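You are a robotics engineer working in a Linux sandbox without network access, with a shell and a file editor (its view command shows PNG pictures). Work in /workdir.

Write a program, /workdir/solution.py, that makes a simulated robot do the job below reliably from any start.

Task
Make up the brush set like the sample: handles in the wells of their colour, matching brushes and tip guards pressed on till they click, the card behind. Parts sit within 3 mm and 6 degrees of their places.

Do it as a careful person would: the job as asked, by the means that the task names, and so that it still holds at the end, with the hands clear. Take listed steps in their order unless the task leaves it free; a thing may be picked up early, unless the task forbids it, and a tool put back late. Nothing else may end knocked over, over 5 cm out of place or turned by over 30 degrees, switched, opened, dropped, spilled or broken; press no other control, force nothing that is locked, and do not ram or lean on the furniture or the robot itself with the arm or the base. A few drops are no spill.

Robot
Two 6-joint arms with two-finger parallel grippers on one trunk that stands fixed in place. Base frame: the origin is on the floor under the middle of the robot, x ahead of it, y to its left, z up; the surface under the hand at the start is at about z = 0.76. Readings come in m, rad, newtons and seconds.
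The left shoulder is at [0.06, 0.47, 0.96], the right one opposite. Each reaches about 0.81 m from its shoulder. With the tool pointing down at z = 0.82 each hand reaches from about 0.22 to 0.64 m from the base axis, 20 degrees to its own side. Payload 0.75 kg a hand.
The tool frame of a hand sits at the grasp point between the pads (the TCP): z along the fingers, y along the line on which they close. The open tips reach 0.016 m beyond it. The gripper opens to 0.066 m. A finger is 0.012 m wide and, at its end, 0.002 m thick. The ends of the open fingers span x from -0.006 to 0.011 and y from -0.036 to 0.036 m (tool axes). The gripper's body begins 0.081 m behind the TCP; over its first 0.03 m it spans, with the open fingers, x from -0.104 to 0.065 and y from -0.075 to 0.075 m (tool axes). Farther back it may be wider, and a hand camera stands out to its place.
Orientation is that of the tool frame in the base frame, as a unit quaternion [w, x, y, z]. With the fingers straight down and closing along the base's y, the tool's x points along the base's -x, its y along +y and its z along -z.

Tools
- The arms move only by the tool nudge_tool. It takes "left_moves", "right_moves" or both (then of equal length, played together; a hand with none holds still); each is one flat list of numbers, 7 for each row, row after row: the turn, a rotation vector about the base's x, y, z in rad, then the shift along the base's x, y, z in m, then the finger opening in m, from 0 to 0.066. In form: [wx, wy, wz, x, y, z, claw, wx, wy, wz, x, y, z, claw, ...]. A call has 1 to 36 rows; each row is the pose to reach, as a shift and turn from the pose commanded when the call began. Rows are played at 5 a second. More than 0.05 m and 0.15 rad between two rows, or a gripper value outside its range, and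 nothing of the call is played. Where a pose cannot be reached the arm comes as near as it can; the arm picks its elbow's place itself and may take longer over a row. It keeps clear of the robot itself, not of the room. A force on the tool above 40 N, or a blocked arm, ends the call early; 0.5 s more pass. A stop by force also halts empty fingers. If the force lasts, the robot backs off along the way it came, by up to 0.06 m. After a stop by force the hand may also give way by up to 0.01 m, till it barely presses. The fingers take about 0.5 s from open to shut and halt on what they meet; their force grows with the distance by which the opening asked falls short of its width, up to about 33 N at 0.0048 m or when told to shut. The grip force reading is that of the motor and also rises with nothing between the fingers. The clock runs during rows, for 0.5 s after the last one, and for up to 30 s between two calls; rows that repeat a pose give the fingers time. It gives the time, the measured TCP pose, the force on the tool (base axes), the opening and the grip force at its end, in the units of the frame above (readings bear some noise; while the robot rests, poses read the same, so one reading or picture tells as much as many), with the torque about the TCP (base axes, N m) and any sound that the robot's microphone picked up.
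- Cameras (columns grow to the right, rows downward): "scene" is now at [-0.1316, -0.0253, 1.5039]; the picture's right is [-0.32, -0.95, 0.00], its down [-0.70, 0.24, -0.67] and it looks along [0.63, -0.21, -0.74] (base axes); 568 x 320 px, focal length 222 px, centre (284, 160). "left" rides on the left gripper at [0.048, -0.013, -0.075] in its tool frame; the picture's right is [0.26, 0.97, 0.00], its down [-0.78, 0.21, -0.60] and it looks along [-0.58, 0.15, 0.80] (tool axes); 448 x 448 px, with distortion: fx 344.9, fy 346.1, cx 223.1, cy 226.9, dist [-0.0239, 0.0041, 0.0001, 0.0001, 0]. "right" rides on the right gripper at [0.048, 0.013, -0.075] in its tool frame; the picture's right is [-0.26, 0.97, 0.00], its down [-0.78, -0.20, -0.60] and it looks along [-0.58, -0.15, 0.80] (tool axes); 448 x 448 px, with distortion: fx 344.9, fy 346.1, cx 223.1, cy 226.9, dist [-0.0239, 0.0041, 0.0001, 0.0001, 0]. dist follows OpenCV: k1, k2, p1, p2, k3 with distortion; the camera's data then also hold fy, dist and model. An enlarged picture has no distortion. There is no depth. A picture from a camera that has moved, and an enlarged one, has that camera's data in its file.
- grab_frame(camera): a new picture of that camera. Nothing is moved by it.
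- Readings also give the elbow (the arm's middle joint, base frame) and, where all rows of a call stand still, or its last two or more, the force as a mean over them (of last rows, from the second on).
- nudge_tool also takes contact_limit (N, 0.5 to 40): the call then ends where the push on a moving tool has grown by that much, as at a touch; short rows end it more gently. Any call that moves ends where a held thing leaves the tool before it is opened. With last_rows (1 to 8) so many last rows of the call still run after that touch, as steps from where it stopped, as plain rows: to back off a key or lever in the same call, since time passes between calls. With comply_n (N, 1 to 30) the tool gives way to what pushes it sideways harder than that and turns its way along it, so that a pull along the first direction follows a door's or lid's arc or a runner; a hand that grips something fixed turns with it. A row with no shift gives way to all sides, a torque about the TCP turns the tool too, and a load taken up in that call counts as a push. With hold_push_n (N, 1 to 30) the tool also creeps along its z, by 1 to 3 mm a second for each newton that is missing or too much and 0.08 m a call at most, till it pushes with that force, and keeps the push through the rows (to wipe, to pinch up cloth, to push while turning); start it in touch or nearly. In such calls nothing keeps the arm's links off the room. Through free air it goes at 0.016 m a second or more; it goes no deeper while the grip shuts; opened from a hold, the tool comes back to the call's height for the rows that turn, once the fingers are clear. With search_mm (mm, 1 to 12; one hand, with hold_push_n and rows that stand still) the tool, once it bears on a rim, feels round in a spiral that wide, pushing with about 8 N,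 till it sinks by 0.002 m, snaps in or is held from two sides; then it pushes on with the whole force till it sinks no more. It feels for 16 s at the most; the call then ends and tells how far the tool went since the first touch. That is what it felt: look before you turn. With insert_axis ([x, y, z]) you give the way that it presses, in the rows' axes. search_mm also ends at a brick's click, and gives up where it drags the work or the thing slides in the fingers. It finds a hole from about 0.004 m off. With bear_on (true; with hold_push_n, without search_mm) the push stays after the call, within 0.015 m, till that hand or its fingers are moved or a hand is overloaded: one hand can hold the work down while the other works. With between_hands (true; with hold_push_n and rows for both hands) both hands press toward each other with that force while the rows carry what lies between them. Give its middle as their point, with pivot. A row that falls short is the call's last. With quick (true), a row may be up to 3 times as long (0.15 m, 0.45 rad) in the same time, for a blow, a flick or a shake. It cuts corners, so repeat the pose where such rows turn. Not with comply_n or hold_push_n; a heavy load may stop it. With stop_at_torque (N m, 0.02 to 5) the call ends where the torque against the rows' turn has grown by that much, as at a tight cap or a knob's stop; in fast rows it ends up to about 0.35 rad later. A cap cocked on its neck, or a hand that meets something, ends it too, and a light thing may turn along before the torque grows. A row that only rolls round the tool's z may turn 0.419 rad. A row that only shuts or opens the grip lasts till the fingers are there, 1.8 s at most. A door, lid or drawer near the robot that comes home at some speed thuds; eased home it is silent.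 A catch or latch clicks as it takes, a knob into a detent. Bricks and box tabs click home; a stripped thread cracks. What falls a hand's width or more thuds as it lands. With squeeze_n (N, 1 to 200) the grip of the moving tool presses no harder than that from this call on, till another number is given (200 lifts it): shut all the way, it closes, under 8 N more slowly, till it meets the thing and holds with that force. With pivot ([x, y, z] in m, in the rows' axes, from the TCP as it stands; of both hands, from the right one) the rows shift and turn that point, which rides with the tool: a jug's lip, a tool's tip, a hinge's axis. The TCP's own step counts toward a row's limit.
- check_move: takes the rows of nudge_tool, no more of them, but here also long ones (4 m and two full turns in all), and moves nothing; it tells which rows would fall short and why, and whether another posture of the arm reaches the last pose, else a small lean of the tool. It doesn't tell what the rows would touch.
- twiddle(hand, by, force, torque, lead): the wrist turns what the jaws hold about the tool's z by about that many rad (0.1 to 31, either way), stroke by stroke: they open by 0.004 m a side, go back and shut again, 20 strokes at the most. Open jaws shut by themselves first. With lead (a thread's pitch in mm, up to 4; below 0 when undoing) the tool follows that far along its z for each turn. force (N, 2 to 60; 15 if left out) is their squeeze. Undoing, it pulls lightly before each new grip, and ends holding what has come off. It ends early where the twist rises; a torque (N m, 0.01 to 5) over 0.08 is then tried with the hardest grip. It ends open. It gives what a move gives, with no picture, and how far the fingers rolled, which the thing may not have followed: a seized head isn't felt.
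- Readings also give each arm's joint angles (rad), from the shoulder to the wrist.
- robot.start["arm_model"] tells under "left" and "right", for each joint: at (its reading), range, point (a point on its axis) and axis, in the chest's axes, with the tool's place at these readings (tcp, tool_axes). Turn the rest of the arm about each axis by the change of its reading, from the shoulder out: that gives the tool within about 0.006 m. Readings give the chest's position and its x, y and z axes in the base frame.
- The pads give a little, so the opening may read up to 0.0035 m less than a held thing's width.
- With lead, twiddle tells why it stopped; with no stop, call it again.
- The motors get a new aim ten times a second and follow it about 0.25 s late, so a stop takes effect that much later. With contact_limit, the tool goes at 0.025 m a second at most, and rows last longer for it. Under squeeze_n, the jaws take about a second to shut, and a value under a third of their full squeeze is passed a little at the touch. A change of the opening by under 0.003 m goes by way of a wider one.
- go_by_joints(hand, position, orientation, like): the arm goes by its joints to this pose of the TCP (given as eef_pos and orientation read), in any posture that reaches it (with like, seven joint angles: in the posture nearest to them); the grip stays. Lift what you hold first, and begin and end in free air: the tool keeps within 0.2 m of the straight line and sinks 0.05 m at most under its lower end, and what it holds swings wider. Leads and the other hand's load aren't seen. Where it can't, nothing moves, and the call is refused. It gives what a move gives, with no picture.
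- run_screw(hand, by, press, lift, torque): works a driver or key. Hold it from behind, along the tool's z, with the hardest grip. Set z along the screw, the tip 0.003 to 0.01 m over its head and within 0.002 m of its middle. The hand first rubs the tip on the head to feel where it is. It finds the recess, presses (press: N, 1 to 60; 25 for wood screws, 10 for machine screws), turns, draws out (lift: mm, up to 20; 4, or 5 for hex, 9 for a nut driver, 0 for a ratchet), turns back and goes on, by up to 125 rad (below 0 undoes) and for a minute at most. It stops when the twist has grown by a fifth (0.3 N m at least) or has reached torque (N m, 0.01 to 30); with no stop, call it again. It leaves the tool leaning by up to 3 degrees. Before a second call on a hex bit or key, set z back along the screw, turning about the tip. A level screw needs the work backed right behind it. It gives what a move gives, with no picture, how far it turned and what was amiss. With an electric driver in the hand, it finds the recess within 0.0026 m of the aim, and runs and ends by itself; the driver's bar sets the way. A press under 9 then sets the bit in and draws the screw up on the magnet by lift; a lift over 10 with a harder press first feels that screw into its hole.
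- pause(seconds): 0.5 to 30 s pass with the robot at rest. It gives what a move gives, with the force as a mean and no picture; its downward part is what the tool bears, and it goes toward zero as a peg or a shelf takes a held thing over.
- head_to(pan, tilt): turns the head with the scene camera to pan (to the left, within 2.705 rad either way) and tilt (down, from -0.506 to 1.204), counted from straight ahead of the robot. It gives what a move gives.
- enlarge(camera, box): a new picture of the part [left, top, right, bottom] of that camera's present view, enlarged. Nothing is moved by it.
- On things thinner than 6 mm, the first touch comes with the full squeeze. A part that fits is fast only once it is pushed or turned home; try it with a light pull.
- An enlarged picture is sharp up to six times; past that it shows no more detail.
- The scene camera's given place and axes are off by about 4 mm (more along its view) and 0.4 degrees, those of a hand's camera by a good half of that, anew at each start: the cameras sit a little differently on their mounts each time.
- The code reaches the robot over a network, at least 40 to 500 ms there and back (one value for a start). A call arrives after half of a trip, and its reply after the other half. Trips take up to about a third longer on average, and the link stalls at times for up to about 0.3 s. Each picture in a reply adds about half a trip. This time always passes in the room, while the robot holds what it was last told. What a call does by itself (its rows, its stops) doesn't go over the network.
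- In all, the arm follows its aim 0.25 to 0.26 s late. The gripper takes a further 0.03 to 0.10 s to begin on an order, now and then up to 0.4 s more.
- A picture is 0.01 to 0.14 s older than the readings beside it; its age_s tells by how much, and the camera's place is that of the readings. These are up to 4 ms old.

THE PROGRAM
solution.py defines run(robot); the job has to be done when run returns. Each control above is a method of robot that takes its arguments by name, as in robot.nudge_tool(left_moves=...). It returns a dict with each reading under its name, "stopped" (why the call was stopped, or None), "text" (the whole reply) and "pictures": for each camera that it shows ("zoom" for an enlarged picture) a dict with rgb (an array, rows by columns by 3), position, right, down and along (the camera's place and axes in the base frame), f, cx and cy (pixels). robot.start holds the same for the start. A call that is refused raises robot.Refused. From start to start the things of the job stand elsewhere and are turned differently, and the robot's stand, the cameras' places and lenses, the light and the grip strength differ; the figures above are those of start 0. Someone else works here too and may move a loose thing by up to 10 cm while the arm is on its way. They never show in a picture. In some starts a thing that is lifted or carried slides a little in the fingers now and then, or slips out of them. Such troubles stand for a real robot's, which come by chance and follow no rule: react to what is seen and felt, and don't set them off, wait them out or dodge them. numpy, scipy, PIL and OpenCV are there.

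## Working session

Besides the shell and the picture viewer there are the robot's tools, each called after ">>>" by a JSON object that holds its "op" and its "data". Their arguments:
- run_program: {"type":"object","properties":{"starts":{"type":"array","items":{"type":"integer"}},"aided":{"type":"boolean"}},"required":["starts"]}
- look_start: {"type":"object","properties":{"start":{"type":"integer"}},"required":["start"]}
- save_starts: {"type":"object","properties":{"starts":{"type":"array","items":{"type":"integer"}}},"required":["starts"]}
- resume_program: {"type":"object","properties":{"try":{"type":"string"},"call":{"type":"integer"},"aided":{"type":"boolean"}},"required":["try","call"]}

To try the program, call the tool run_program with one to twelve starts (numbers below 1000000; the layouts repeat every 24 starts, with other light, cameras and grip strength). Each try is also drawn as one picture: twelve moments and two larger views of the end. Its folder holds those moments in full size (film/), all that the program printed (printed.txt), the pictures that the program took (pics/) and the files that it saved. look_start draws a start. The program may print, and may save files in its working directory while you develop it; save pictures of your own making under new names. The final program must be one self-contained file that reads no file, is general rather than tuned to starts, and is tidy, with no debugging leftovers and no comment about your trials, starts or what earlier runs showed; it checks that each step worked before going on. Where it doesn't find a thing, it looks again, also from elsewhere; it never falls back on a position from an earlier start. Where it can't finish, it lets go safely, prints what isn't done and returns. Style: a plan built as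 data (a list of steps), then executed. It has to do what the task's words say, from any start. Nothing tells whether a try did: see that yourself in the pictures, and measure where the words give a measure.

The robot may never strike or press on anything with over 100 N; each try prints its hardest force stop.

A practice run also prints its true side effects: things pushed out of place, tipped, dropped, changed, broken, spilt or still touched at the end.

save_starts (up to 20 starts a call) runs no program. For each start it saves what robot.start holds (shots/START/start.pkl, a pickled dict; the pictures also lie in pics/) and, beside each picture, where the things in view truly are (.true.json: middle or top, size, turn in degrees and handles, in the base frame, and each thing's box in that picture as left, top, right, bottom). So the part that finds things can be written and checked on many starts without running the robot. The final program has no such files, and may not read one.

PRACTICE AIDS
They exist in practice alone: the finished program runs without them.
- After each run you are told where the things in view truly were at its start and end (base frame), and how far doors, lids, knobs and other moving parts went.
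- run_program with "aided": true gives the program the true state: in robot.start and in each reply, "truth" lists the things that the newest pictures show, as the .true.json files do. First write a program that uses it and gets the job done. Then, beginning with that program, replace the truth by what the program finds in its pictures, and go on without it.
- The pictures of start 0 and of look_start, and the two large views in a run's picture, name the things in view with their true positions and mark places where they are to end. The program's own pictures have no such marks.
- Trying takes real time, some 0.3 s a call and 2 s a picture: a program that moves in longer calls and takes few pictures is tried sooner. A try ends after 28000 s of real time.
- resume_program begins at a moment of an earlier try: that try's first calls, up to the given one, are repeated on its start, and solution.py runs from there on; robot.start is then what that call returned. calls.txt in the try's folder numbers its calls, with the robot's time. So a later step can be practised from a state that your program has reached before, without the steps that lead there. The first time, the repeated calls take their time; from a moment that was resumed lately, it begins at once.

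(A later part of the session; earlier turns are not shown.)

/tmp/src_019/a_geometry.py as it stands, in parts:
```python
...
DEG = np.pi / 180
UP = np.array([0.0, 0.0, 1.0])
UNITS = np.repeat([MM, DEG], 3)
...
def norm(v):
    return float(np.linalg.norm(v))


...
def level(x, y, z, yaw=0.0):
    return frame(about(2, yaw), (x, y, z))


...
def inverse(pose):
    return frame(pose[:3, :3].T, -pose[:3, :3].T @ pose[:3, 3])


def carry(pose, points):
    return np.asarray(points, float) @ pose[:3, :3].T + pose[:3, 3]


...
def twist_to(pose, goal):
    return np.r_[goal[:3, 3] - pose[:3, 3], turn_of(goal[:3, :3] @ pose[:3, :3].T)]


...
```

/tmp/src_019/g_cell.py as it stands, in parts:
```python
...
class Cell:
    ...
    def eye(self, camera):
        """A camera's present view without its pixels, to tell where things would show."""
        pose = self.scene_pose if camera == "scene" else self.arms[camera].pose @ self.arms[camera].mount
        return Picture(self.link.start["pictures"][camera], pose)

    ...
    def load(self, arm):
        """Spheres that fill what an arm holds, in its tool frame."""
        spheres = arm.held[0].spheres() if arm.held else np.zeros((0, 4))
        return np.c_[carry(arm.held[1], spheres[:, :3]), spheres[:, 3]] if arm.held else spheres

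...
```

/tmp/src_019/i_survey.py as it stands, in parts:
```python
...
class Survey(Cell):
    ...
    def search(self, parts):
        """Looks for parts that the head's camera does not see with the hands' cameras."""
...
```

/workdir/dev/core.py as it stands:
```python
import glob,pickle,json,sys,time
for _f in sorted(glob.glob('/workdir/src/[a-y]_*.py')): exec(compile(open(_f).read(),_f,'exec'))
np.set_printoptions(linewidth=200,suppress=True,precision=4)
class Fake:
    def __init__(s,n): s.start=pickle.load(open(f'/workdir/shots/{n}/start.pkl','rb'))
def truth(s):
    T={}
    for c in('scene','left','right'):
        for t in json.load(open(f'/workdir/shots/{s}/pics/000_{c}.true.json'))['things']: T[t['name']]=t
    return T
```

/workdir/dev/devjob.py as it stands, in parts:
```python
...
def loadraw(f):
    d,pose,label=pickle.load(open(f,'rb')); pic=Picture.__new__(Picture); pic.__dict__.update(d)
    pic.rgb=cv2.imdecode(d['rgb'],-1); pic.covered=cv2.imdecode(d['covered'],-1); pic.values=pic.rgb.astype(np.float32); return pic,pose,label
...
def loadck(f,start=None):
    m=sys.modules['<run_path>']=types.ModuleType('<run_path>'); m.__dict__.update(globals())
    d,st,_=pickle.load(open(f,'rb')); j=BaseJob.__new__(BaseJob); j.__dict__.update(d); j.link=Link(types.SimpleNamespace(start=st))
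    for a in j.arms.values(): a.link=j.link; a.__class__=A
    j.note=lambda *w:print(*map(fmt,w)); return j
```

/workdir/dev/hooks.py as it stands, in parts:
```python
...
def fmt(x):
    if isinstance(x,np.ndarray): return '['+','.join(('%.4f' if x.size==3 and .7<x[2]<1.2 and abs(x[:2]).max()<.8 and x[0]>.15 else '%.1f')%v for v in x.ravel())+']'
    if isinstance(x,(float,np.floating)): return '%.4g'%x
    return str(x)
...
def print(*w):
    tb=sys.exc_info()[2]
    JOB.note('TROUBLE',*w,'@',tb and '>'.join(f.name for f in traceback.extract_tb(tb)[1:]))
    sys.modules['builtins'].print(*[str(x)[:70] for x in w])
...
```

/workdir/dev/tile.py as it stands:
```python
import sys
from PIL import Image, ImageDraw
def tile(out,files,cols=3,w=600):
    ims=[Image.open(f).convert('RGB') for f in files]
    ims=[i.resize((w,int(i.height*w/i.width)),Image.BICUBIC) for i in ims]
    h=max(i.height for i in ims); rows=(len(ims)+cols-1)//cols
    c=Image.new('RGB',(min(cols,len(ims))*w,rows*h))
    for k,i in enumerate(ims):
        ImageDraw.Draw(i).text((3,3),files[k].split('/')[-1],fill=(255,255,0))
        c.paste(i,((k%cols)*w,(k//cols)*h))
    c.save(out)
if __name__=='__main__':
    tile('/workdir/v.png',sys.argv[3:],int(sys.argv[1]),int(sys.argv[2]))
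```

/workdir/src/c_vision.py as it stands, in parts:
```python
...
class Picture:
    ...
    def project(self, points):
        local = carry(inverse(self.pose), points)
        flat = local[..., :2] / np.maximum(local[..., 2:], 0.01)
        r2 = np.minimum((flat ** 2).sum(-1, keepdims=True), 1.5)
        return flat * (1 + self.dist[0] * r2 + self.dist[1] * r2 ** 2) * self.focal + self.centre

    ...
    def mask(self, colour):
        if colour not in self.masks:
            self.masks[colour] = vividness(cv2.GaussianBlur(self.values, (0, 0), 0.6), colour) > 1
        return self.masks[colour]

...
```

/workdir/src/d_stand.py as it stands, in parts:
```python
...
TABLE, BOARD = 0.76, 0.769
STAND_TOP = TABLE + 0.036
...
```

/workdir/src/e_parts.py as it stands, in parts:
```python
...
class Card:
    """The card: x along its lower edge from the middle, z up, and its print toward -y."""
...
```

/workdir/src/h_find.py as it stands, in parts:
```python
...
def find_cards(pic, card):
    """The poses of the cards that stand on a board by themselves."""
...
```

```bash
cd /workdir; for s in 44 45 64 66 37; do echo == $s; awk '/plan card/{f=1} f' runs/021_start$s/log.txt | grep -E "plan card| set |band|seen|\(5, 6, 2,|4.5, 1.5|-3.5, 5|-21.0|corners|TROUBLE" | sed -E 's/ e \[.*F/ F/; s/ off \[.*//' | cut -c1-120 | head -16; done; grep -B8 -A3 "force on the tool passed" runs/021_start45/log.txt | cut -c1-220 | head -30
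```

```text
== 44
 814.5 #417 plan card 2.546 [-0.5,0.9,1.4,1.0,1.8,-2.5]
 849.7 #429 set [0.2,-0.2,0.2,-0.1,-0.7,0.1] 0.7577
 885.9 #433 set [0.0,-2.0,-0.8,-0.2,-0.1,-0.7] 0.625
 885.9 #434 set [0.3,1.1,0.5,-0.2,-0.5,0.3] 0.6998
 885.9 #435 band [2.5,0.0,0.0,-0.0,0.0,0.0]
 885.9 #435 card seen [-2.0,-0.2,-1.5,0.5,0.3,0.5] off seat [-1.6,16.4,40.3,0.1,0.0,1.5]
 901.9 #442   card (5, 6, 2, 5) [-4.   6.9  1.9] F [-3.6,-1.3,3.8]
 903.4 #443   card (5, -4.5, 1.5, 5) [-4.1  0.3  1.8] F [6.3,0.9,-6.6]
 904.8 #444   card (5, -3, -3.5, 5) [-4.5 -0.1 -2.1] F [-2.2,-0.2,4.6]
 911.8 #448   card (-1.5, 0, -21.0, 0) [ -0.1   0.3 -19.7] F [-0.9,-0.4,-5.2]
 911.8 #449 card seen [0.0,-0.1,1.0,0.1,-0.0,0.0] off seat [-0.1,0.2,2.2,0.3,-0.0,0.1]
 913.6 #450   card (-1.5, 0, -21.0, 0) [ -0.7   0.7 -18.9] F [-2.8,-2.0,3.1]
 917.7 #454 card corners [0.1,-0.7]
== 45
 658.8 #375 plan card 2.229 [-0.6,0.8,1.6,-2.1,-1.7,0.6]
 678.6 #380 TROUBLE the right arm was stopped: stopped in row 5 (right hand): the force on the tool passed its limit at 
 691.8 #388 set [-0.0,0.2,0.1,-0.3,-0.5,-0.4] 0.7787
 691.8 #389 plan card 2.228 [-0.6,0.8,1.6,-2.1,-1.7,0.6]
 725.4 #401 set [-0.5,-0.7,0.1,-0.0,0.0,0.2] 0.7569
 730.0 #403 set [-3.3,2.0,-1.7,0.1,-0.1,-0.1] 0.6106
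 730.0 #404 set [3.0,-3.0,1.7,-0.2,-0.1,0.1] 0.7465
 730.0 #405 band [-10.0,-0.0,-0.1,-0.0,-0.0,0.0]
 730.0 #405 card seen [0.2,-0.1,-0.6,0.5,0.0,-0.2] off seat [-7.0,22.9,42.4,0.5,-0.4,0.0]
 741.5 #410   card (5, 6, 2, 5) [-5.1  6.   2.1] F [-4.5,0.1,3.1]
 743.2 #411   card (5, -4.5, 1.5, 5) [-5.4 -4.1  1.5] F [4.3,-0.6,-6.0]
 744.5 #412   card (5, -3, -3.5, 5) [-5.7 -3.7 -3.7] F [-5.0,0.8,2.8]
 750.7 #416   card (-1.5, 0, -21.0, 0) [ -0.6  -3.4 -21.9] F [-0.5,1.0,-4.2]
 750.7 #417 card seen [-0.1,0.1,1.3,-0.2,-0.0,-0.0] off seat [-0.7,-4.4,0.3,-0.6,-0.1,0.7]
 752.3 #418   card (-1.5, 0, -21.0, 0) [ -1.4  -3.1 -20. ] F [-6.2,-1.9,3.2]
 756.2 #422 card corners [-0.1,-0.5]
== 64
 676.9 #398 plan card 2.479 [-0.5,0.9,1.6,1.1,1.7,-2.5]
 714.7 #411 set [1.2,1.0,-0.3,-0.4,-0.4,-0.0] 0.7339
 750.4 #415 set [0.0,-0.4,0.2,-0.0,0.6,-0.2] 0.5341
 750.4 #416 set [1.4,1.3,-0.2,-0.4,-1.0,0.3] 0.7212
 750.4 #417 band [-5.0,-0.0,-2.5,0.0,-0.0,-0.0]
 750.4 #417 card seen [1.9,0.1,2.5,-0.3,0.2,0.1] off seat [-1.7,16.5,40.3,-0.2,0.0,0.4]
 761.0 #422   card (5, 6, 2, 5) [-3.7  6.3  0.9] F [-4.1,-1.7,4.1]
 762.3 #423   card (5, -4.5, 1.5, 5) [-4.2 -0.9 -0.8] F [5.8,0.0,-7.0]
 763.5 #424   card (5, -3, -3.5, 5) [-4.3 -0.8 -4.1] F [-2.9,-0.8,3.4]
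 769.6 #428   card (-1.5, 0, -21.0, 0) [  1.8  -0.4 -20.7] F [-2.3,-0.5,-4.8]
 769.6 #429 card seen [-2.3,-0.0,3.2,-0.0,1.9,0.0] off seat [-0.5,-0.7,3.3,-0.0,1.8,0.2]
 771.5 #430   card (-1.5, 0, -21.0, 0) [  0.4  -0.  -21. ] F [-0.8,-0.6,-6.4]
 774.9 #434 card corners [-0.2,-0.9]
== 66
 856.6 #405 plan card 2.23 [-0.4,0.8,1.6,1.1,1.7,-2.5]
 902.5 #417 set [-1.0,-0.2,-0.2,-0.1,0.1,-0.0] 0.8062
 911.9 #419 set [-0.7,-0.5,-0.6,-0.3,0.1,-0.3] 0.6217
 911.9 #420 set [-0.3,0.3,0.2,0.3,-0.2,0.3] 0.7718
 911.9 #421 band [9.9,0.1,-24.5,0.1,-8.0,-0.0]
 911.9 #421 card seen [-1.9,-0.3,2.1,0.1,0.3,0.9] off seat [7.9,18.7,19.5,0.3,-7.8,1.4]
 927.0 #426   card (5, 6, 2, 5) [-5.8  5.6  1.2] F [-5.3,-1.1,2.6]
 929.0 #427   card (5, -4.5, 1.5, 5) [-4.8 -1.1  2.1] F [7.3,2.3,-7.2]
 930.6 #428   card (5, -3, -3.5, 5) [-5.  -0.9 -2.7] F [-3.2,-0.8,2.4]
 938.0 #432   card (-1.5, 0, -21.0, 0) [ -0.1   0.3 -21. ] F [1.1,1.5,-4.1]
 938.0 #433 card seen [-0.1,-0.1,0.8,0.2,0.1,0.0] off seat [-0.2,-0.6,1.1,0.4,0.3,0.5]
 940.3 #434   card (-1.5, 0, -21.0, 0) [ -0.3   0.9 -21. ] F [4.1,0.3,-5.1]
 945.0 #438 card corners [-0.0,-0.7]
== 37
 715.3 #416 plan card 2.493 [-0.4,1.0,1.2,1.0,1.9,-2.4]
 727.4 #418 TROUBLE the card is not where it should be @ fit_card>take_card>sight_card
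 736.5 #425 set [1.6,-0.6,-1.3,-0.6,0.1,-0.2] 0.7295
 736.5 #426 plan card 2.498 [-0.4,1.0,1.2,1.0,1.9,-2.4]
 775.7 #439 set [1.1,1.6,0.9,0.2,-0.0,0.5] 0.678
 780.0 #441 set [0.7,-1.0,-2.9,-0.2,-0.3,-0.6] 0.6055
 780.0 #442 set [0.6,2.6,3.6,0.3,0.1,1.0] 0.6938
 780.0 #443 band [-4.9,-0.1,0.1,-0.0,2.0,-0.0]
 780.0 #443 card seen [0.9,-0.2,0.7,0.5,-1.3,0.7] off seat [-4.8,18.3,43.8,0.0,0.5,1.4]
 790.2 #448   card (5, 6, 2, 5) [-4.5  5.3  1. ] F [-4.2,-1.5,3.6]
 791.8 #449   card (5, -4.5, 1.5, 5) [-5.  -1.4  2. ] F [6.3,0.2,-6.6]
 792.9 #450   card (5, -3, -3.5, 5) [-4.8 -1.9 -4. ] F [-4.0,-0.9,3.9]
 798.6 #454   card (-1.5, 0, -21.0, 0) [  0.7  -0.6 -21.5] F [0.1,-0.5,-5.1]
 798.6 #455 card seen [-0.1,-0.1,0.2,0.2,0.1,0.0] off seat [0.6,-0.9,-0.2,0.1,0.1,0.2]
 799.9 #456   card (-1.5, 0, -21.0, 0) [  0.2  -0.5 -21.5] F [0.3,-1.9,-5.3]
 803.4 #460 card corners [-0.6,-0.8]
 658.8 #375 shows blue brush 1
 658.8 #375 shows red guard 1
 658.8 #375 shows yellow guard 1
 658.8 #375 shows green guard 1
 658.8 #375 shows blue guard 1
 658.8 #375 spots [0.3400,0.0060,0.7690] [0.3440,0.0420,0.7690] [0.3220,-0.0680,0.7690] [0.3540,0.0760,0.7690] [0.3500,-0.0900,0.7690]
 658.8 #375 plan card 2.229 [-0.6,0.8,1.6,-2.1,-1.7,0.6]
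 671.6 #377 card [0.4664,-0.4752,0.7626] [4.4,-9.4,-6.4,-0.4,0.8,-1.2]
 678.6 #380   > nudge_tool stopped in row 5 (right hand): the force on the tool passed its limit at 40 N (the readings are from after the stop); the commanded pose is now the measured one stops so far: 1, the hardest at 
 678.6 #380 TROUBLE the right arm was stopped: stopped in row 5 (right hand): the force on the tool passed its limit at 40 N (the readings are from after the stop); the commanded pose is now the measured one @ fit_card>t
 679.9 #381   > nudge_tool None stops so far: 1, the hardest at 40 N
 679.9 #381 CHECKPOINT
 679.9 #381 SURVEY
```

```bash
cd /workdir; python3 - <<'EOF'
import glob,re
import numpy as np
for d in sorted(glob.glob('runs/01[89]_*')+glob.glob('runs/021_*')):
    out=[]
    for l in open(d+'/log.txt'):
        m=re.search(r'#(\d+) held (\w+ \w+) \[(.*?)\]',l)
        if m:
            v=np.array(m[3].split(','),float)
            if np.linalg.norm(v[:3])>3.2 or abs(v[3:]).max()>5: out.append(f'#{m[1]} {m[2]} {np.linalg.norm(v[:3]):.1f}mm/{abs(v[3:]).max():.0f}d')
        m=re.search(r'#(\d+) (card seen|band) \[(.*?)\]',l)
        if m:
            v=np.array(m[3].split(','),float)
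            if abs(v[2])>5 or abs(v[4])>4: out.append(f'#{m[1]} CARD {v[0]},{v[2]},{v[4]}d')
        if 'is not where it was' in l and 'stand' not in l: out.append('MOVED')
    print(d[5:],*out,sep=' | ')
EOF
```

```text
018_start26
018_start27 | #329 green guard 3.7mm/7d
018_start28
018_start29 | #410 CARD 2.7,-13.7,-4.9d
018_start30 | MOVED | MOVED | MOVED
018_start31
018_start33 | #405 CARD 6.4,-7.5,-5.3d | #414 CARD -6.8,9.3,6.1d | #424 CARD 6.2,-5.7,-4.8d
018_start41 | MOVED
019_start32 | MOVED
019_start34 | MOVED
019_start35 | #68 green handle 4.5mm/2d
019_start36
019_start38
019_start39 | #197 blue brush 5.2mm/0d | MOVED | #416 CARD -12.0,-8.2,7.7d
019_start40 | #229 blue brush 4.8mm/0d | #419 CARD 4.5,-0.6,-5.2d | #497 CARD -0.2,-7.0,-4.6d
019_start42
021_start37 | MOVED
021_start43 | #221 red brush 5.2mm/1d | MOVED
021_start44
021_start45 | #209 blue brush 3.4mm/3d | #320 red guard 3.7mm/0d
021_start46
021_start47
021_start64 | #191 red brush 3.7mm/2d | #280 red guard 3.7mm/1d
021_start66 | #421 CARD 9.9,-24.5,-8.0d
```

```bash
cd /workdir; python3 dev/tile.py 2 640 runs/021_start45/fits/*_377.jpg runs/021_start45/fits/*_391.jpg runs/021_start37/fits/*_418.jpg runs/021_start37/fits/*_428.jpg; grep -hE "#[0-9]+ card \[" runs/01[89]_*/log.txt runs/021_*/log.txt | cut -c14-100 | tr '\n' ';'
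```

```text
ard [0.4957,-0.4086,0.7684] [-5.1,-1.1,-0.6,-0.2,-0.2,-4.6];ard [0.4992,-0.3483,0.7677] [-1.6,-0.0,-1.3,0.1,-0.0,-3.7];ard [0.5093,-0.3823,0.7671] [-2.7,-4.7,-1.9,-0.5,-0.3,-4.9];ard [0.4606,-0.3409,0.7672] [-5.2,-7.0,-1.8,-0.7,0.1,-4.8];ard [0.4876,-0.4414,0.7680] [0.5,-6.1,-1.0,-0.4,-0.2,-2.2];ard [0.4224,-0.4694,0.7684] [-4.2,-4.9,-0.6,0.4,0.0,-5.4];ard [0.4919,-0.4374,0.7696] [-0.4,-3.1,0.6,-0.4,1.5,-4.7];ard [0.4811,-0.4617,0.7688] [-1.8,3.0,-0.2,-0.4,0.0,-4.9];ard [0.4821,-0.4116,0.7700] [-1.2,-3.1,1.0,0.5,-0.2,-2.5];ard [0.4664,-0.4178,0.7663] [-1.7,-6.8,-2.7,-0.1,-0.0,-3.9];ard [0.4666,-0.4178,0.7660] [-1.5,-6.7,-3.0,-0.1,0.0,-3.8];ard [0.4784,-0.3988,0.7699] [3.1,-0.5,0.9,0.2,0.0,-4.3];ard [0.4472,-0.4946,0.7681] [-3.1,-2.1,-0.9,0.1,-0.1,-5.1];ard [0.4374,-0.4549,0.7692] [-4.8,-4.4,0.2,-0.7,-0.6,-4.7];ard [0.4782,-0.4063,0.7682] [-2.3,-3.5,-0.8,-0.2,0.1,-5.0];ard [0.4762,-0.4034,0.7683] [-4.9,-1.8,-0.7,-0.0,1.8,-4.3];ard [0.4830,-0.4199,0.7629] [-4.9,-10.7,-6.1,-1.2,-0.7,-5.2];ard [0.4267,-0.3778,0.7684] [1.0,1.2,-0.6,0.1,-0.3,-4.2];ard [0.4664,-0.4297,0.7681] [-1.4,-4.4,-0.9,-0.3,0.1,-4.6];ard [0.4664,-0.4752,0.7626] [4.4,-9.4,-6.4,-0.4,0.8,-1.2];ard [0.4561,-0.4781,0.7618] [-5.2,-11.8,-7.2,-0.4,0.5,-2.6];ard [0.4443,-0.3631,0.7686] [3.9,4.1,-0.4,0.1,0.2,-4.9];ard [0.4949,-0.4026,0.7681] [0.9,-2.7,-0.9,0.1,0.1,-4.4];ard [0.4937,-0.4024,0.7683] [4.2,-3.5,-0.7,0.1,-1.8,-4.4];ard [0.4862,-0.4037,0.7681] [1.4,-4.9,-0.9,0.1,-0.4,-3.9];ard [0.4750,-0.4124,0.7669] [-2.5,-5.0,-2.1,-0.1,0.3,-5.4];ard [0.4491,-0.3757,0.7667] [-3.1,-6.1,-2.3,-0.3,-0.1,-3.3];
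```

View /workdir/v.png

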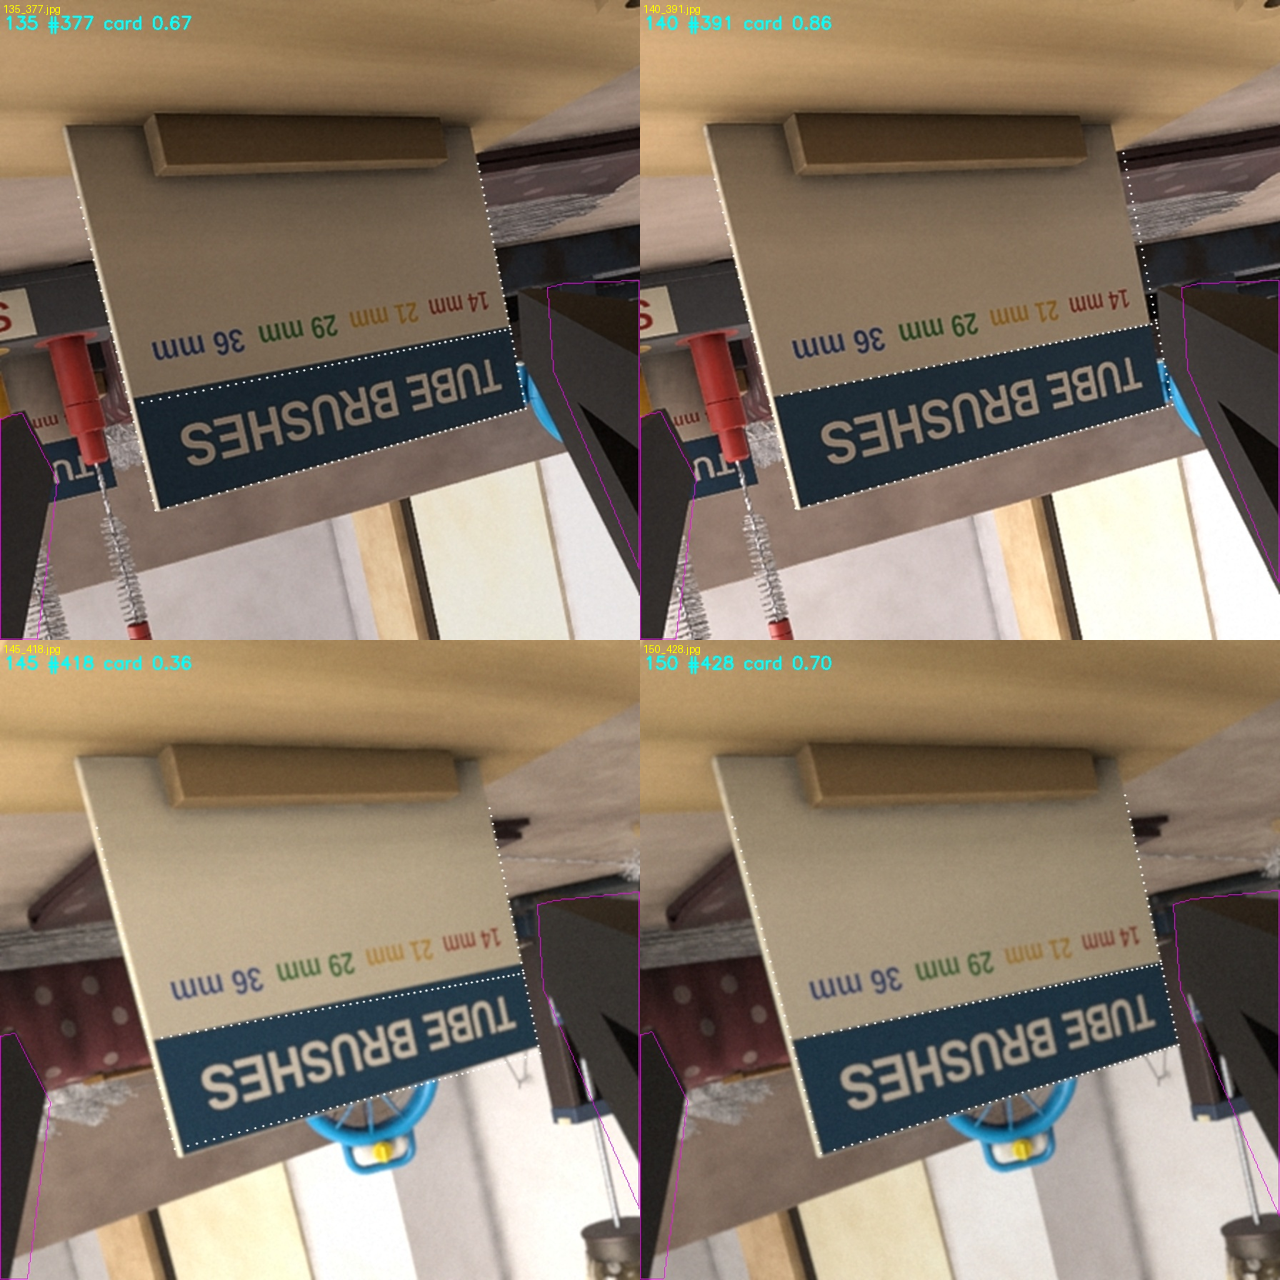

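```bash
cd /workdir/dev; cat > t42.py <<'EOF'
from devjob import *
card=Card()
for d in sorted(glob.glob('/workdir/runs/019_start*')+glob.glob('/workdir/runs/021_start*')):
    n=int(d.split('start')[1]); t=truth(n%24)['header card']; T=level(*t['centre'][:2],BOARD,t['yaw']*DEG)
    L=open(d+'/log.txt').read(); m=re.search(r'#(\d+) plan card',L)
    if not m: continue
    cks=sorted(int(re.findall(r'ck_(\d+)',f)[0]) for f in glob.glob(d+'/ck_*'))
    r=[]
    for c in (cks[2],[c for c in cks if c<int(m[1])][-1]):
        j=loadck(f'{d}/ck_{c}.pkl'); r.append(fmt(twist_to(np.eye(4),inverse(T)@j.card.pose)[[0,1,5]]/UNITS[[0,1,5]]))
    f=[f for f in sorted(glob.glob(d+'/raw/*.pkl')) if pickle.load(open(f,'rb'))[2].startswith('card')][0]
    pic,pose,label=loadraw(f)
    print(n,*r,'hand',fmt(twist_to(np.eye(4),inverse(T)@pose)/UNITS),label)
EOF
python3 t42.py; ls ../runs/021_start45/fits | grep _375
```

```text
32 [1.2,-0.6,4.1] [1.5,1.2,4.1] hand [-1.1,-1.1,-0.2,0.0,-0.4,-0.8] card 0.99
34 [0.1,-3.0,0.6] [0.1,-2.8,0.6] hand [3.1,-4.4,1.0,0.3,0.4,-1.9] card 0.98
35 [-0.3,-3.3,2.7] [-0.8,-1.9,0.8] hand [6.0,-3.3,-2.7,0.0,-0.1,-3.0] card 0.98
36 [-5.3,6.3,2.6] [-6.0,8.0,2.8] hand [-5.8,11.1,0.9,-0.0,0.2,-1.5] card 0.98
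38 [1.4,-3.1,4.1] [1.5,-2.8,4.1] hand [3.5,-5.9,-0.9,0.1,0.1,-1.0] card 0.98
39 [-1.6,4.6,3.3] [-1.3,4.7,3.3] hand [1.7,-1.1,0.2,0.4,-0.9,-1.4] card 0.95
40 [-12.0,0.9,4.5] [-12.8,3.4,4.7] hand [-8.8,1.4,-0.8,-0.1,-0.2,-0.3] card 0.98
37 [3.8,2.3,3.6] [3.6,2.6,3.6] hand [8.2,4.0,-5.2,1.2,0.1,0.8] card 0.36
43 [1.2,-3.8,2.1] [1.8,-3.5,4.0] hand [0.6,-2.3,-0.6,0.3,0.1,-0.1] card 0.99
44 [3.4,-0.9,1.9] [4.4,-1.4,3.9] hand [8.6,-2.9,-0.9,-0.1,-0.3,-0.7] card 0.96
45 [-19.4,20.8,5.6] [-18.8,17.2,5.5] hand [-10.4,23.6,-6.4,-0.7,-0.6,4.2] card 0.67
46 [0.1,-5.4,3.8] [1.1,-1.6,3.9] hand [-2.9,2.4,-0.4,-0.2,0.1,-1.0] card 0.95
47 [1.4,-9.5,2.2] [-0.1,-8.1,2.4] hand [2.6,-7.1,-0.9,-0.1,0.1,-2.1] card 0.98
64 [-6.9,-0.5,4.2] [-7.9,0.8,4.3] hand [-2.5,-1.3,-2.1,-0.3,-0.1,-1.1] card 0.98
66 [-8.6,7.7,3.7] [-7.9,7.3,3.7] hand [-2.2,4.1,-2.3,0.1,-0.3,0.4] card 0.98
132_375.jpg
133_375.jpg
134_375.jpg
```

```bash
cd /workdir/dev; cat > t43.py <<'EOF'
from devjob import *
card=Card()
for i,(d,f) in enumerate((('021_start45','134_375'),('019_start40','135_405'),('021_start66',None),('019_start36',None))):
    d='/workdir/runs/'+d; n=int(d.split('start')[1]); t=truth(n%24)['header card']; T=level(*t['centre'][:2],BOARD,t['yaw']*DEG)
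    f=[f for f in sorted(glob.glob(d+'/raw/*.pkl')) if pickle.load(open(f,'rb'))[2]=='tile'][5]
    pic,_,_=loadraw(f); pic.covered*=0
    P=list(find_cards(pic,card)); print(len(P),[fmt(twist_to(np.eye(4),inverse(T)@p)[[0,1,5]]/UNITS[[0,1,5]]) for p in P])
    im=pic.rgb.copy(); im[pic.mask(None)]=(0,160,160); k=3; im=cv2.resize(im,None,fx=k,fy=k,interpolation=cv2.INTER_NEAREST)
    for p,c in [(T,(0,255,0))]+[(p,(255,0,0)) for p in P]:
        cv2.polylines(im,[np.int32(k*(.5+pic.project(carry(p,[(-.085,0,.0815),(.085,0,.0815),(.085,0,.115),(-.085,0,.115),(-.085,0,0),(.085,0,0),(.085,0,.0815)]))))],False,c,1)
    u,v=np.int32(k*pic.project(carry(T,UP*.07))); cv2.imwrite(f'/tmp/a{i}.png',im[max(v-250,0):v+250,max(u-330,0):u+330,::-1])
EOF
python3 t43.py; python3 tile.py 2 660 /tmp/a[0-3].png
```

```text
1 ['[-19.4,20.8,5.6]']
1 ['[-11.4,1.0,4.5]']
1 ['[-8.6,7.7,3.7]']
1 ['[-5.3,6.3,2.6]']
```

View /workdir/v.png

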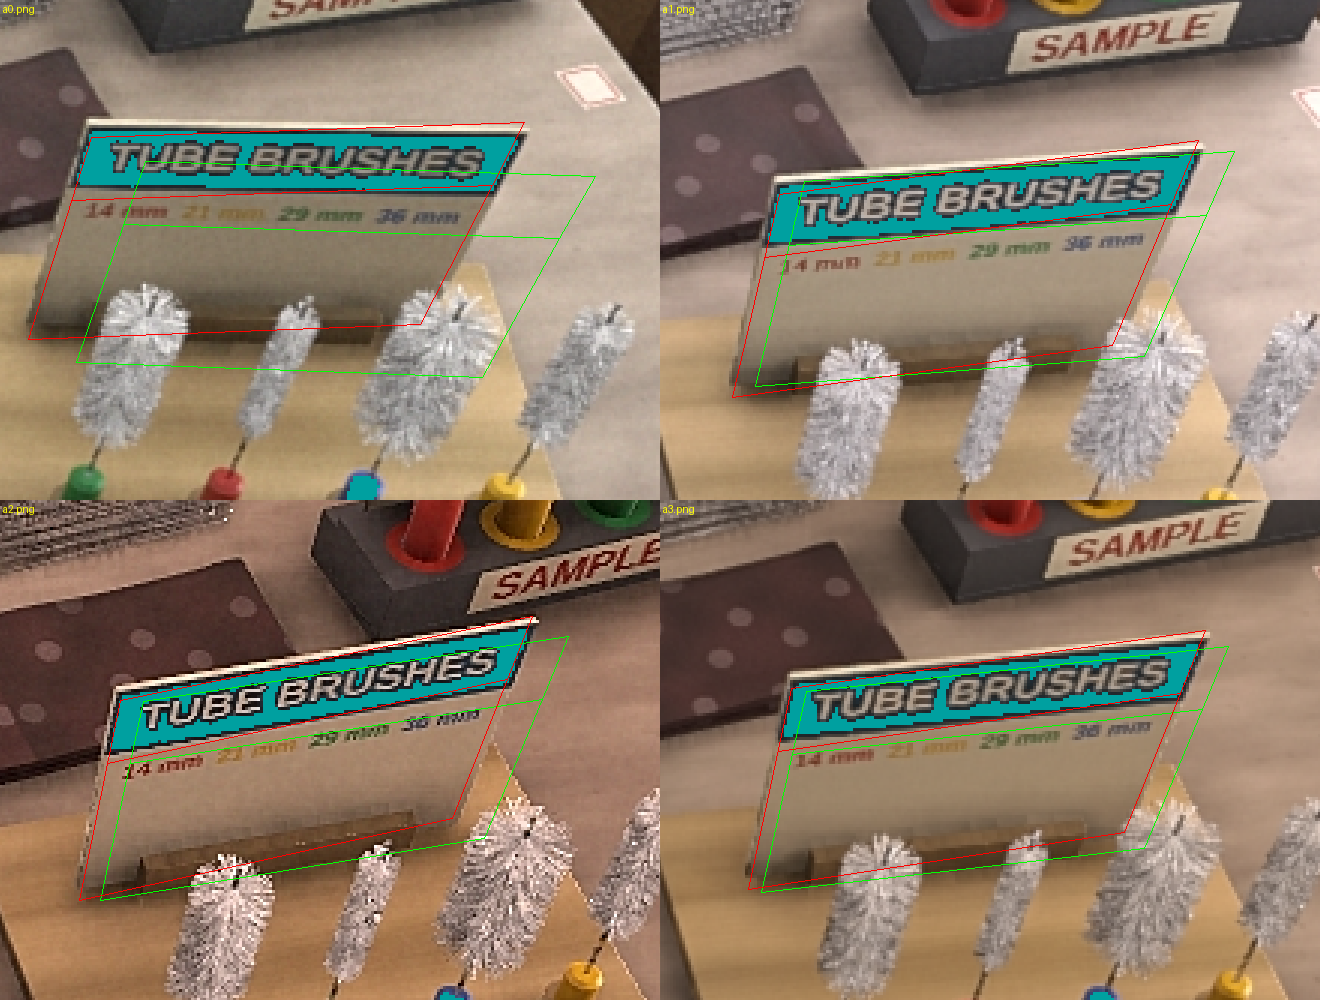

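```bash
cd /workdir; grep -E "found|view|tips" runs/021_start45/log.txt | head -36 | cut -c1-140; cd dev; python3 - <<'EOF'
from devjob import *
print({k:v['centre'] for k,v in truth(21).items() if 'brush' in k or 'card' in k})
for d in sorted(glob.glob('/workdir/runs/021_start*')):
    cks=sorted(int(re.findall(r'ck_(\d+)',f)[0]) for f in glob.glob(d+'/ck_*'))
    j=loadck(f'{d}/ck_{cks[2]}.pkl'); n=int(d.split('start')[1]); t=truth(n%24)['empty brush stand']; S=level(*t['centre'][:2],STAND_TOP,t['yaw']*DEG)@level(0,-.011,0)
    print(n,fmt(j.scene_error/UNITS),'stand err',fmt(twist_to(S,j.stand)/UNITS))
EOF
```

```text
   5.8 #8 found yellow handle [0.4288,0.1505,0.7690] True 0.013 0.9444
   5.8 #8 found yellow brush [0.3199,-0.5331,0.7690] True 0.015 0.8797
   5.8 #8 found yellow guard [0.3274,0.1150,0.7690] True 0 0.8307
   5.8 #8 found green handle [0.4021,-0.0082,0.7690] True 0.013 0.8674
   5.8 #8 found green brush [0.3564,-0.3761,0.7690] True 0.015 0.8175
   5.8 #8 found green guard [0.3372,0.1674,0.7690] True 0 0.7143
   5.8 #8 found red handle [0.4112,0.0451,0.7690] True 0.013 0.9074
   5.8 #8 found red brush [0.3445,-0.4285,0.7690] True 0.015 0.9134
   5.8 #8 found red guard [0.3277,0.0260,0.7690] True 0 0.7397
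   5.8 #8 found blue handle [0.4213,0.0980,0.7690] True 0.013 0.8335
   5.8 #8 found blue brush [0.3326,-0.4816,0.7690] True 0.015 0.7817
   5.8 #8 found blue guard [0.3189,0.0614,0.7690] True 0 0.6314
  15.8 #11 view right 1.186 [2.0,-0.5,0.1,-3.8,-3.6,3.2] [-0.0,-0.0,-0.0,-0.0,-0.0,-0.0]
  18.2 #13 view right 0.9959 [2.4,-0.6,0.2,-4.0,-3.9,3.6] [0.0,-0.0,0.0,0.0,0.0,0.0]
  21.5 #15 view right 1.704 [0.6,0.3,-0.4,-3.0,-4.9,0.9] [0.0,0.0,0.0,0.0,0.0,0.0]
  25.3 #17 view right 2.8 [0.9,0.8,-1.1,-3.1,-4.9,1.1] [0.0,0.0,0.0,0.0,0.0,0.0]
  30.6 #18 tips right [1.1,-15.2,100.6] [-0.6,-15.4,106.7] [1.1,-15.2,100.7]
  36.2 #20 view left 2.827 [2.0,0.9,-1.2,-3.1,-5.0,1.7] [-0.1,0.9,-0.9,-5.2,0.6,1.7]
  38.9 #22 view left 2.95 [2.2,0.9,-1.2,-3.1,-5.0,1.9] [-0.5,1.0,-1.4,-4.4,1.3,1.1]
  41.9 #24 view left 3.085 [2.4,1.0,-1.3,-3.1,-5.0,2.1] [-0.6,0.9,-1.4,-4.1,1.5,0.8]
  45.0 #26 view left 3.189 [2.8,1.0,-1.3,-3.2,-5.0,2.3] [-0.6,0.3,-0.2,-4.1,0.9,1.0]
  50.9 #27 tips left [1.2,-17.5,102.3] [1.2,-17.5,102.3] [1.2,-17.5,102.4] [1.2,-17.5,102.3]
  50.9 #31 found yellow handle [0.4390,0.1652,0.7690] True 0.013 0.9395
  50.9 #31 found yellow brush [0.3434,-0.5227,0.7690] True 0.015 0.9024
  50.9 #31 found yellow guard [0.3377,0.1270,0.7690] True 0 0.8283
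  50.9 #31 found green handle [0.4148,0.0052,0.7690] True 0.013 0.8682
  50.9 #31 found green brush [0.3773,-0.3644,0.7690] True 0.015 0.8343
  50.9 #31 found green guard [0.3462,0.1801,0.7690] True 0 0.7014
  50.9 #31 found red handle [0.4231,0.0589,0.7690] True 0.013 0.9051
  50.9 #31 found red brush [0.3656,-0.4170,0.7690] True 0.015 0.9065
  50.9 #31 found red guard [0.3396,0.0379,0.7690] True 0 0.7267
  50.9 #31 found blue handle [0.4321,0.1121,0.7690] True 0.013 0.85
  50.9 #31 found blue brush [0.3557,-0.4708,0.7690] True 0.015 0.7644
  50.9 #31 found blue guard [0.3298,0.0735,0.7690] True 0 0.66
 243.5 #152 found yellow brush [0.3434,-0.5227,0.7690] True 0.015 0.9056
 243.5 #152 found yellow guard [0.3347,0.1251,0.7690] True 0 0.8236
{'empty brush stand': [0.406, -0.187, 0.778], 'header card': [0.441, -0.48, 0.826], 'thin nylon brush': [0.34, -0.428, 0.837], 'slim nylon brush': [0.316, -0.533, 0.837], 'medium nylon brush': [0.353, -0.376, 0.837], 'thick nylon brush': [0.328, -0.481, 0.837], 'brush board': [0.383, -0.466, 0.772]}
37 [-0.4,-2.1,2.8,0.4,0.0,0.3] stand err [6.4,-2.6,0.0,0.0,0.0,-0.9]
43 [-0.0,-1.3,2.2,-0.3,0.1,0.0] stand err [-1.6,-1.9,0.0,0.0,0.0,0.1]
44 [1.2,1.5,5.5,0.1,0.4,0.3] stand err [4.5,-4.3,0.0,0.0,0.0,-0.8]
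45 [-4.3,-3.0,5.0,0.5,-0.7,-0.9] stand err [18.6,12.5,0.0,0.0,0.0,1.3]
46 [1.4,1.0,-10.1,0.0,-0.1,-0.1] stand err [-1.6,-1.6,0.0,0.0,0.0,-0.5]
47 [-2.1,0.9,5.3,-0.2,-0.0,0.3] stand err [-4.5,-0.8,0.0,0.0,0.0,-0.9]
64 [-2.4,2.9,0.7,-0.3,-0.1,-0.4] stand err [0.5,5.4,0.0,0.0,0.0,0.6]
66 [-1.6,-3.4,3.6,0.4,-0.4,-0.6] stand err [5.1,7.0,0.0,0.0,0.0,1.2]
```

```bash
cd /workdir; python3 - <<'EOF'
import glob,re
import numpy as np
for d in sorted(glob.glob('runs/019_*')+glob.glob('runs/021_*')):
    out={}; seen=set()
    for l in open(d+'/log.txt'):
        m=re.search(r'sight (\w+ (\w+)) \[.*?\] \[(.*?)\] ([\d.]+)',l)
        if m and m[1] not in seen:
            seen.add(m[1]); v=np.array(m[3].split(','),float); out.setdefault(m[2],[]).append('%.0f/%.0f'%(np.linalg.norm(v[:2]),v[2]))
    mis=[l.split()[4] for l in open(d+'/log.txt') if ' view ' in l][-1]
    print(d[5:],mis,*[k+' '+' '.join(v) for k,v in out.items()],sep=' | ')
EOF
```

```text
019_start32 | 2.872 | handle 1/0 3/0 4/1 4/-0 | brush 2/3 2/3 3/4 2/2 | guard 2/3 4/3 6/1 4/0
019_start34 | 1.49 | handle 1/-2 1/-2 2/-1 1/-1 | brush 0/1 0/-1 1/1 1/1 | guard 4/1 3/0 3/-0 1/-3
019_start35 | 1.303 | handle 3/-1 4/-0 4/-1 4/-1 | brush 4/-3 3/-1 3/-2 1/-1 | guard 7/2 3/2 2/0 4/2
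019_start36 | 2.227 | handle 6/0 3/1 4/-2 5/0 | brush 2/4 2/4 1/4 1/3 | guard 5/3 5/0 10/2 6/3
019_start38 | 1.68 | handle 2/1 2/0 1/1 4/-0 | brush 3/1 5/1 3/2 3/1 | guard 3/3 2/3 2/2 2/-3
019_start39 | 3.24 | handle 3/1 2/4 5/1 1/4 | brush 5/3 4/2 3/0 2/0 | guard 4/4 2/4 0/4 4/3
019_start40 | 2.209 | handle 2/-2 6/2 5/-4 6/-2 | brush 1/2 1/2 1/1 3/1 | guard 4/4 5/4 6/0 6/-0
019_start42 | 1.945
021_start37 | 2.711 | handle 1/2 1/-3 4/1 7/1 | brush 7/-3 6/-4 11/-2 2/2 | guard 4/1 5/4 3/-0 4/4
021_start43 | 3.083 | handle 0/1 2/-0 2/0 3/-0 | brush 4/3 3/-0 5/1 4/3 | guard 3/2 4/2 2/2 1/-2
021_start44 | 1.158 | handle 0/1 2/-0 2/0 5/0 | brush 2/0 3/-2 3/-0 2/0 | guard 3/2 3/3 2/2 4/1
021_start45 | 3.189 | handle 5/-2 6/0 7/2 3/-1 | brush 3/-3 7/-5 6/-6 6/-6 | guard 9/4 9/3 8/3 10/6
021_start46 | 1.734 | handle 1/0 4/1 3/0 4/-0 | brush 2/1 2/2 3/1 4/5 | guard 2/4 4/3 3/4 3/3
021_start47 | 1.555 | handle 3/-0 1/-1 3/-1 3/-1 | brush 3/-0 1/1 2/-0 2/0 | guard 4/2 6/3 5/1 2/-0
021_start64 | 1.349 | handle 1/-3 3/-0 4/-2 5/-3 | brush 2/0 2/0 3/-1 3/-1 | guard 5/2 5/2 4/-2 6/-2
021_start66 | 1.618 | handle 2/0 3/0 4/0 5/1 | brush 2/-0 2/-1 3/-1 3/0 | guard 3/3 4/3 3/3 5/1
```

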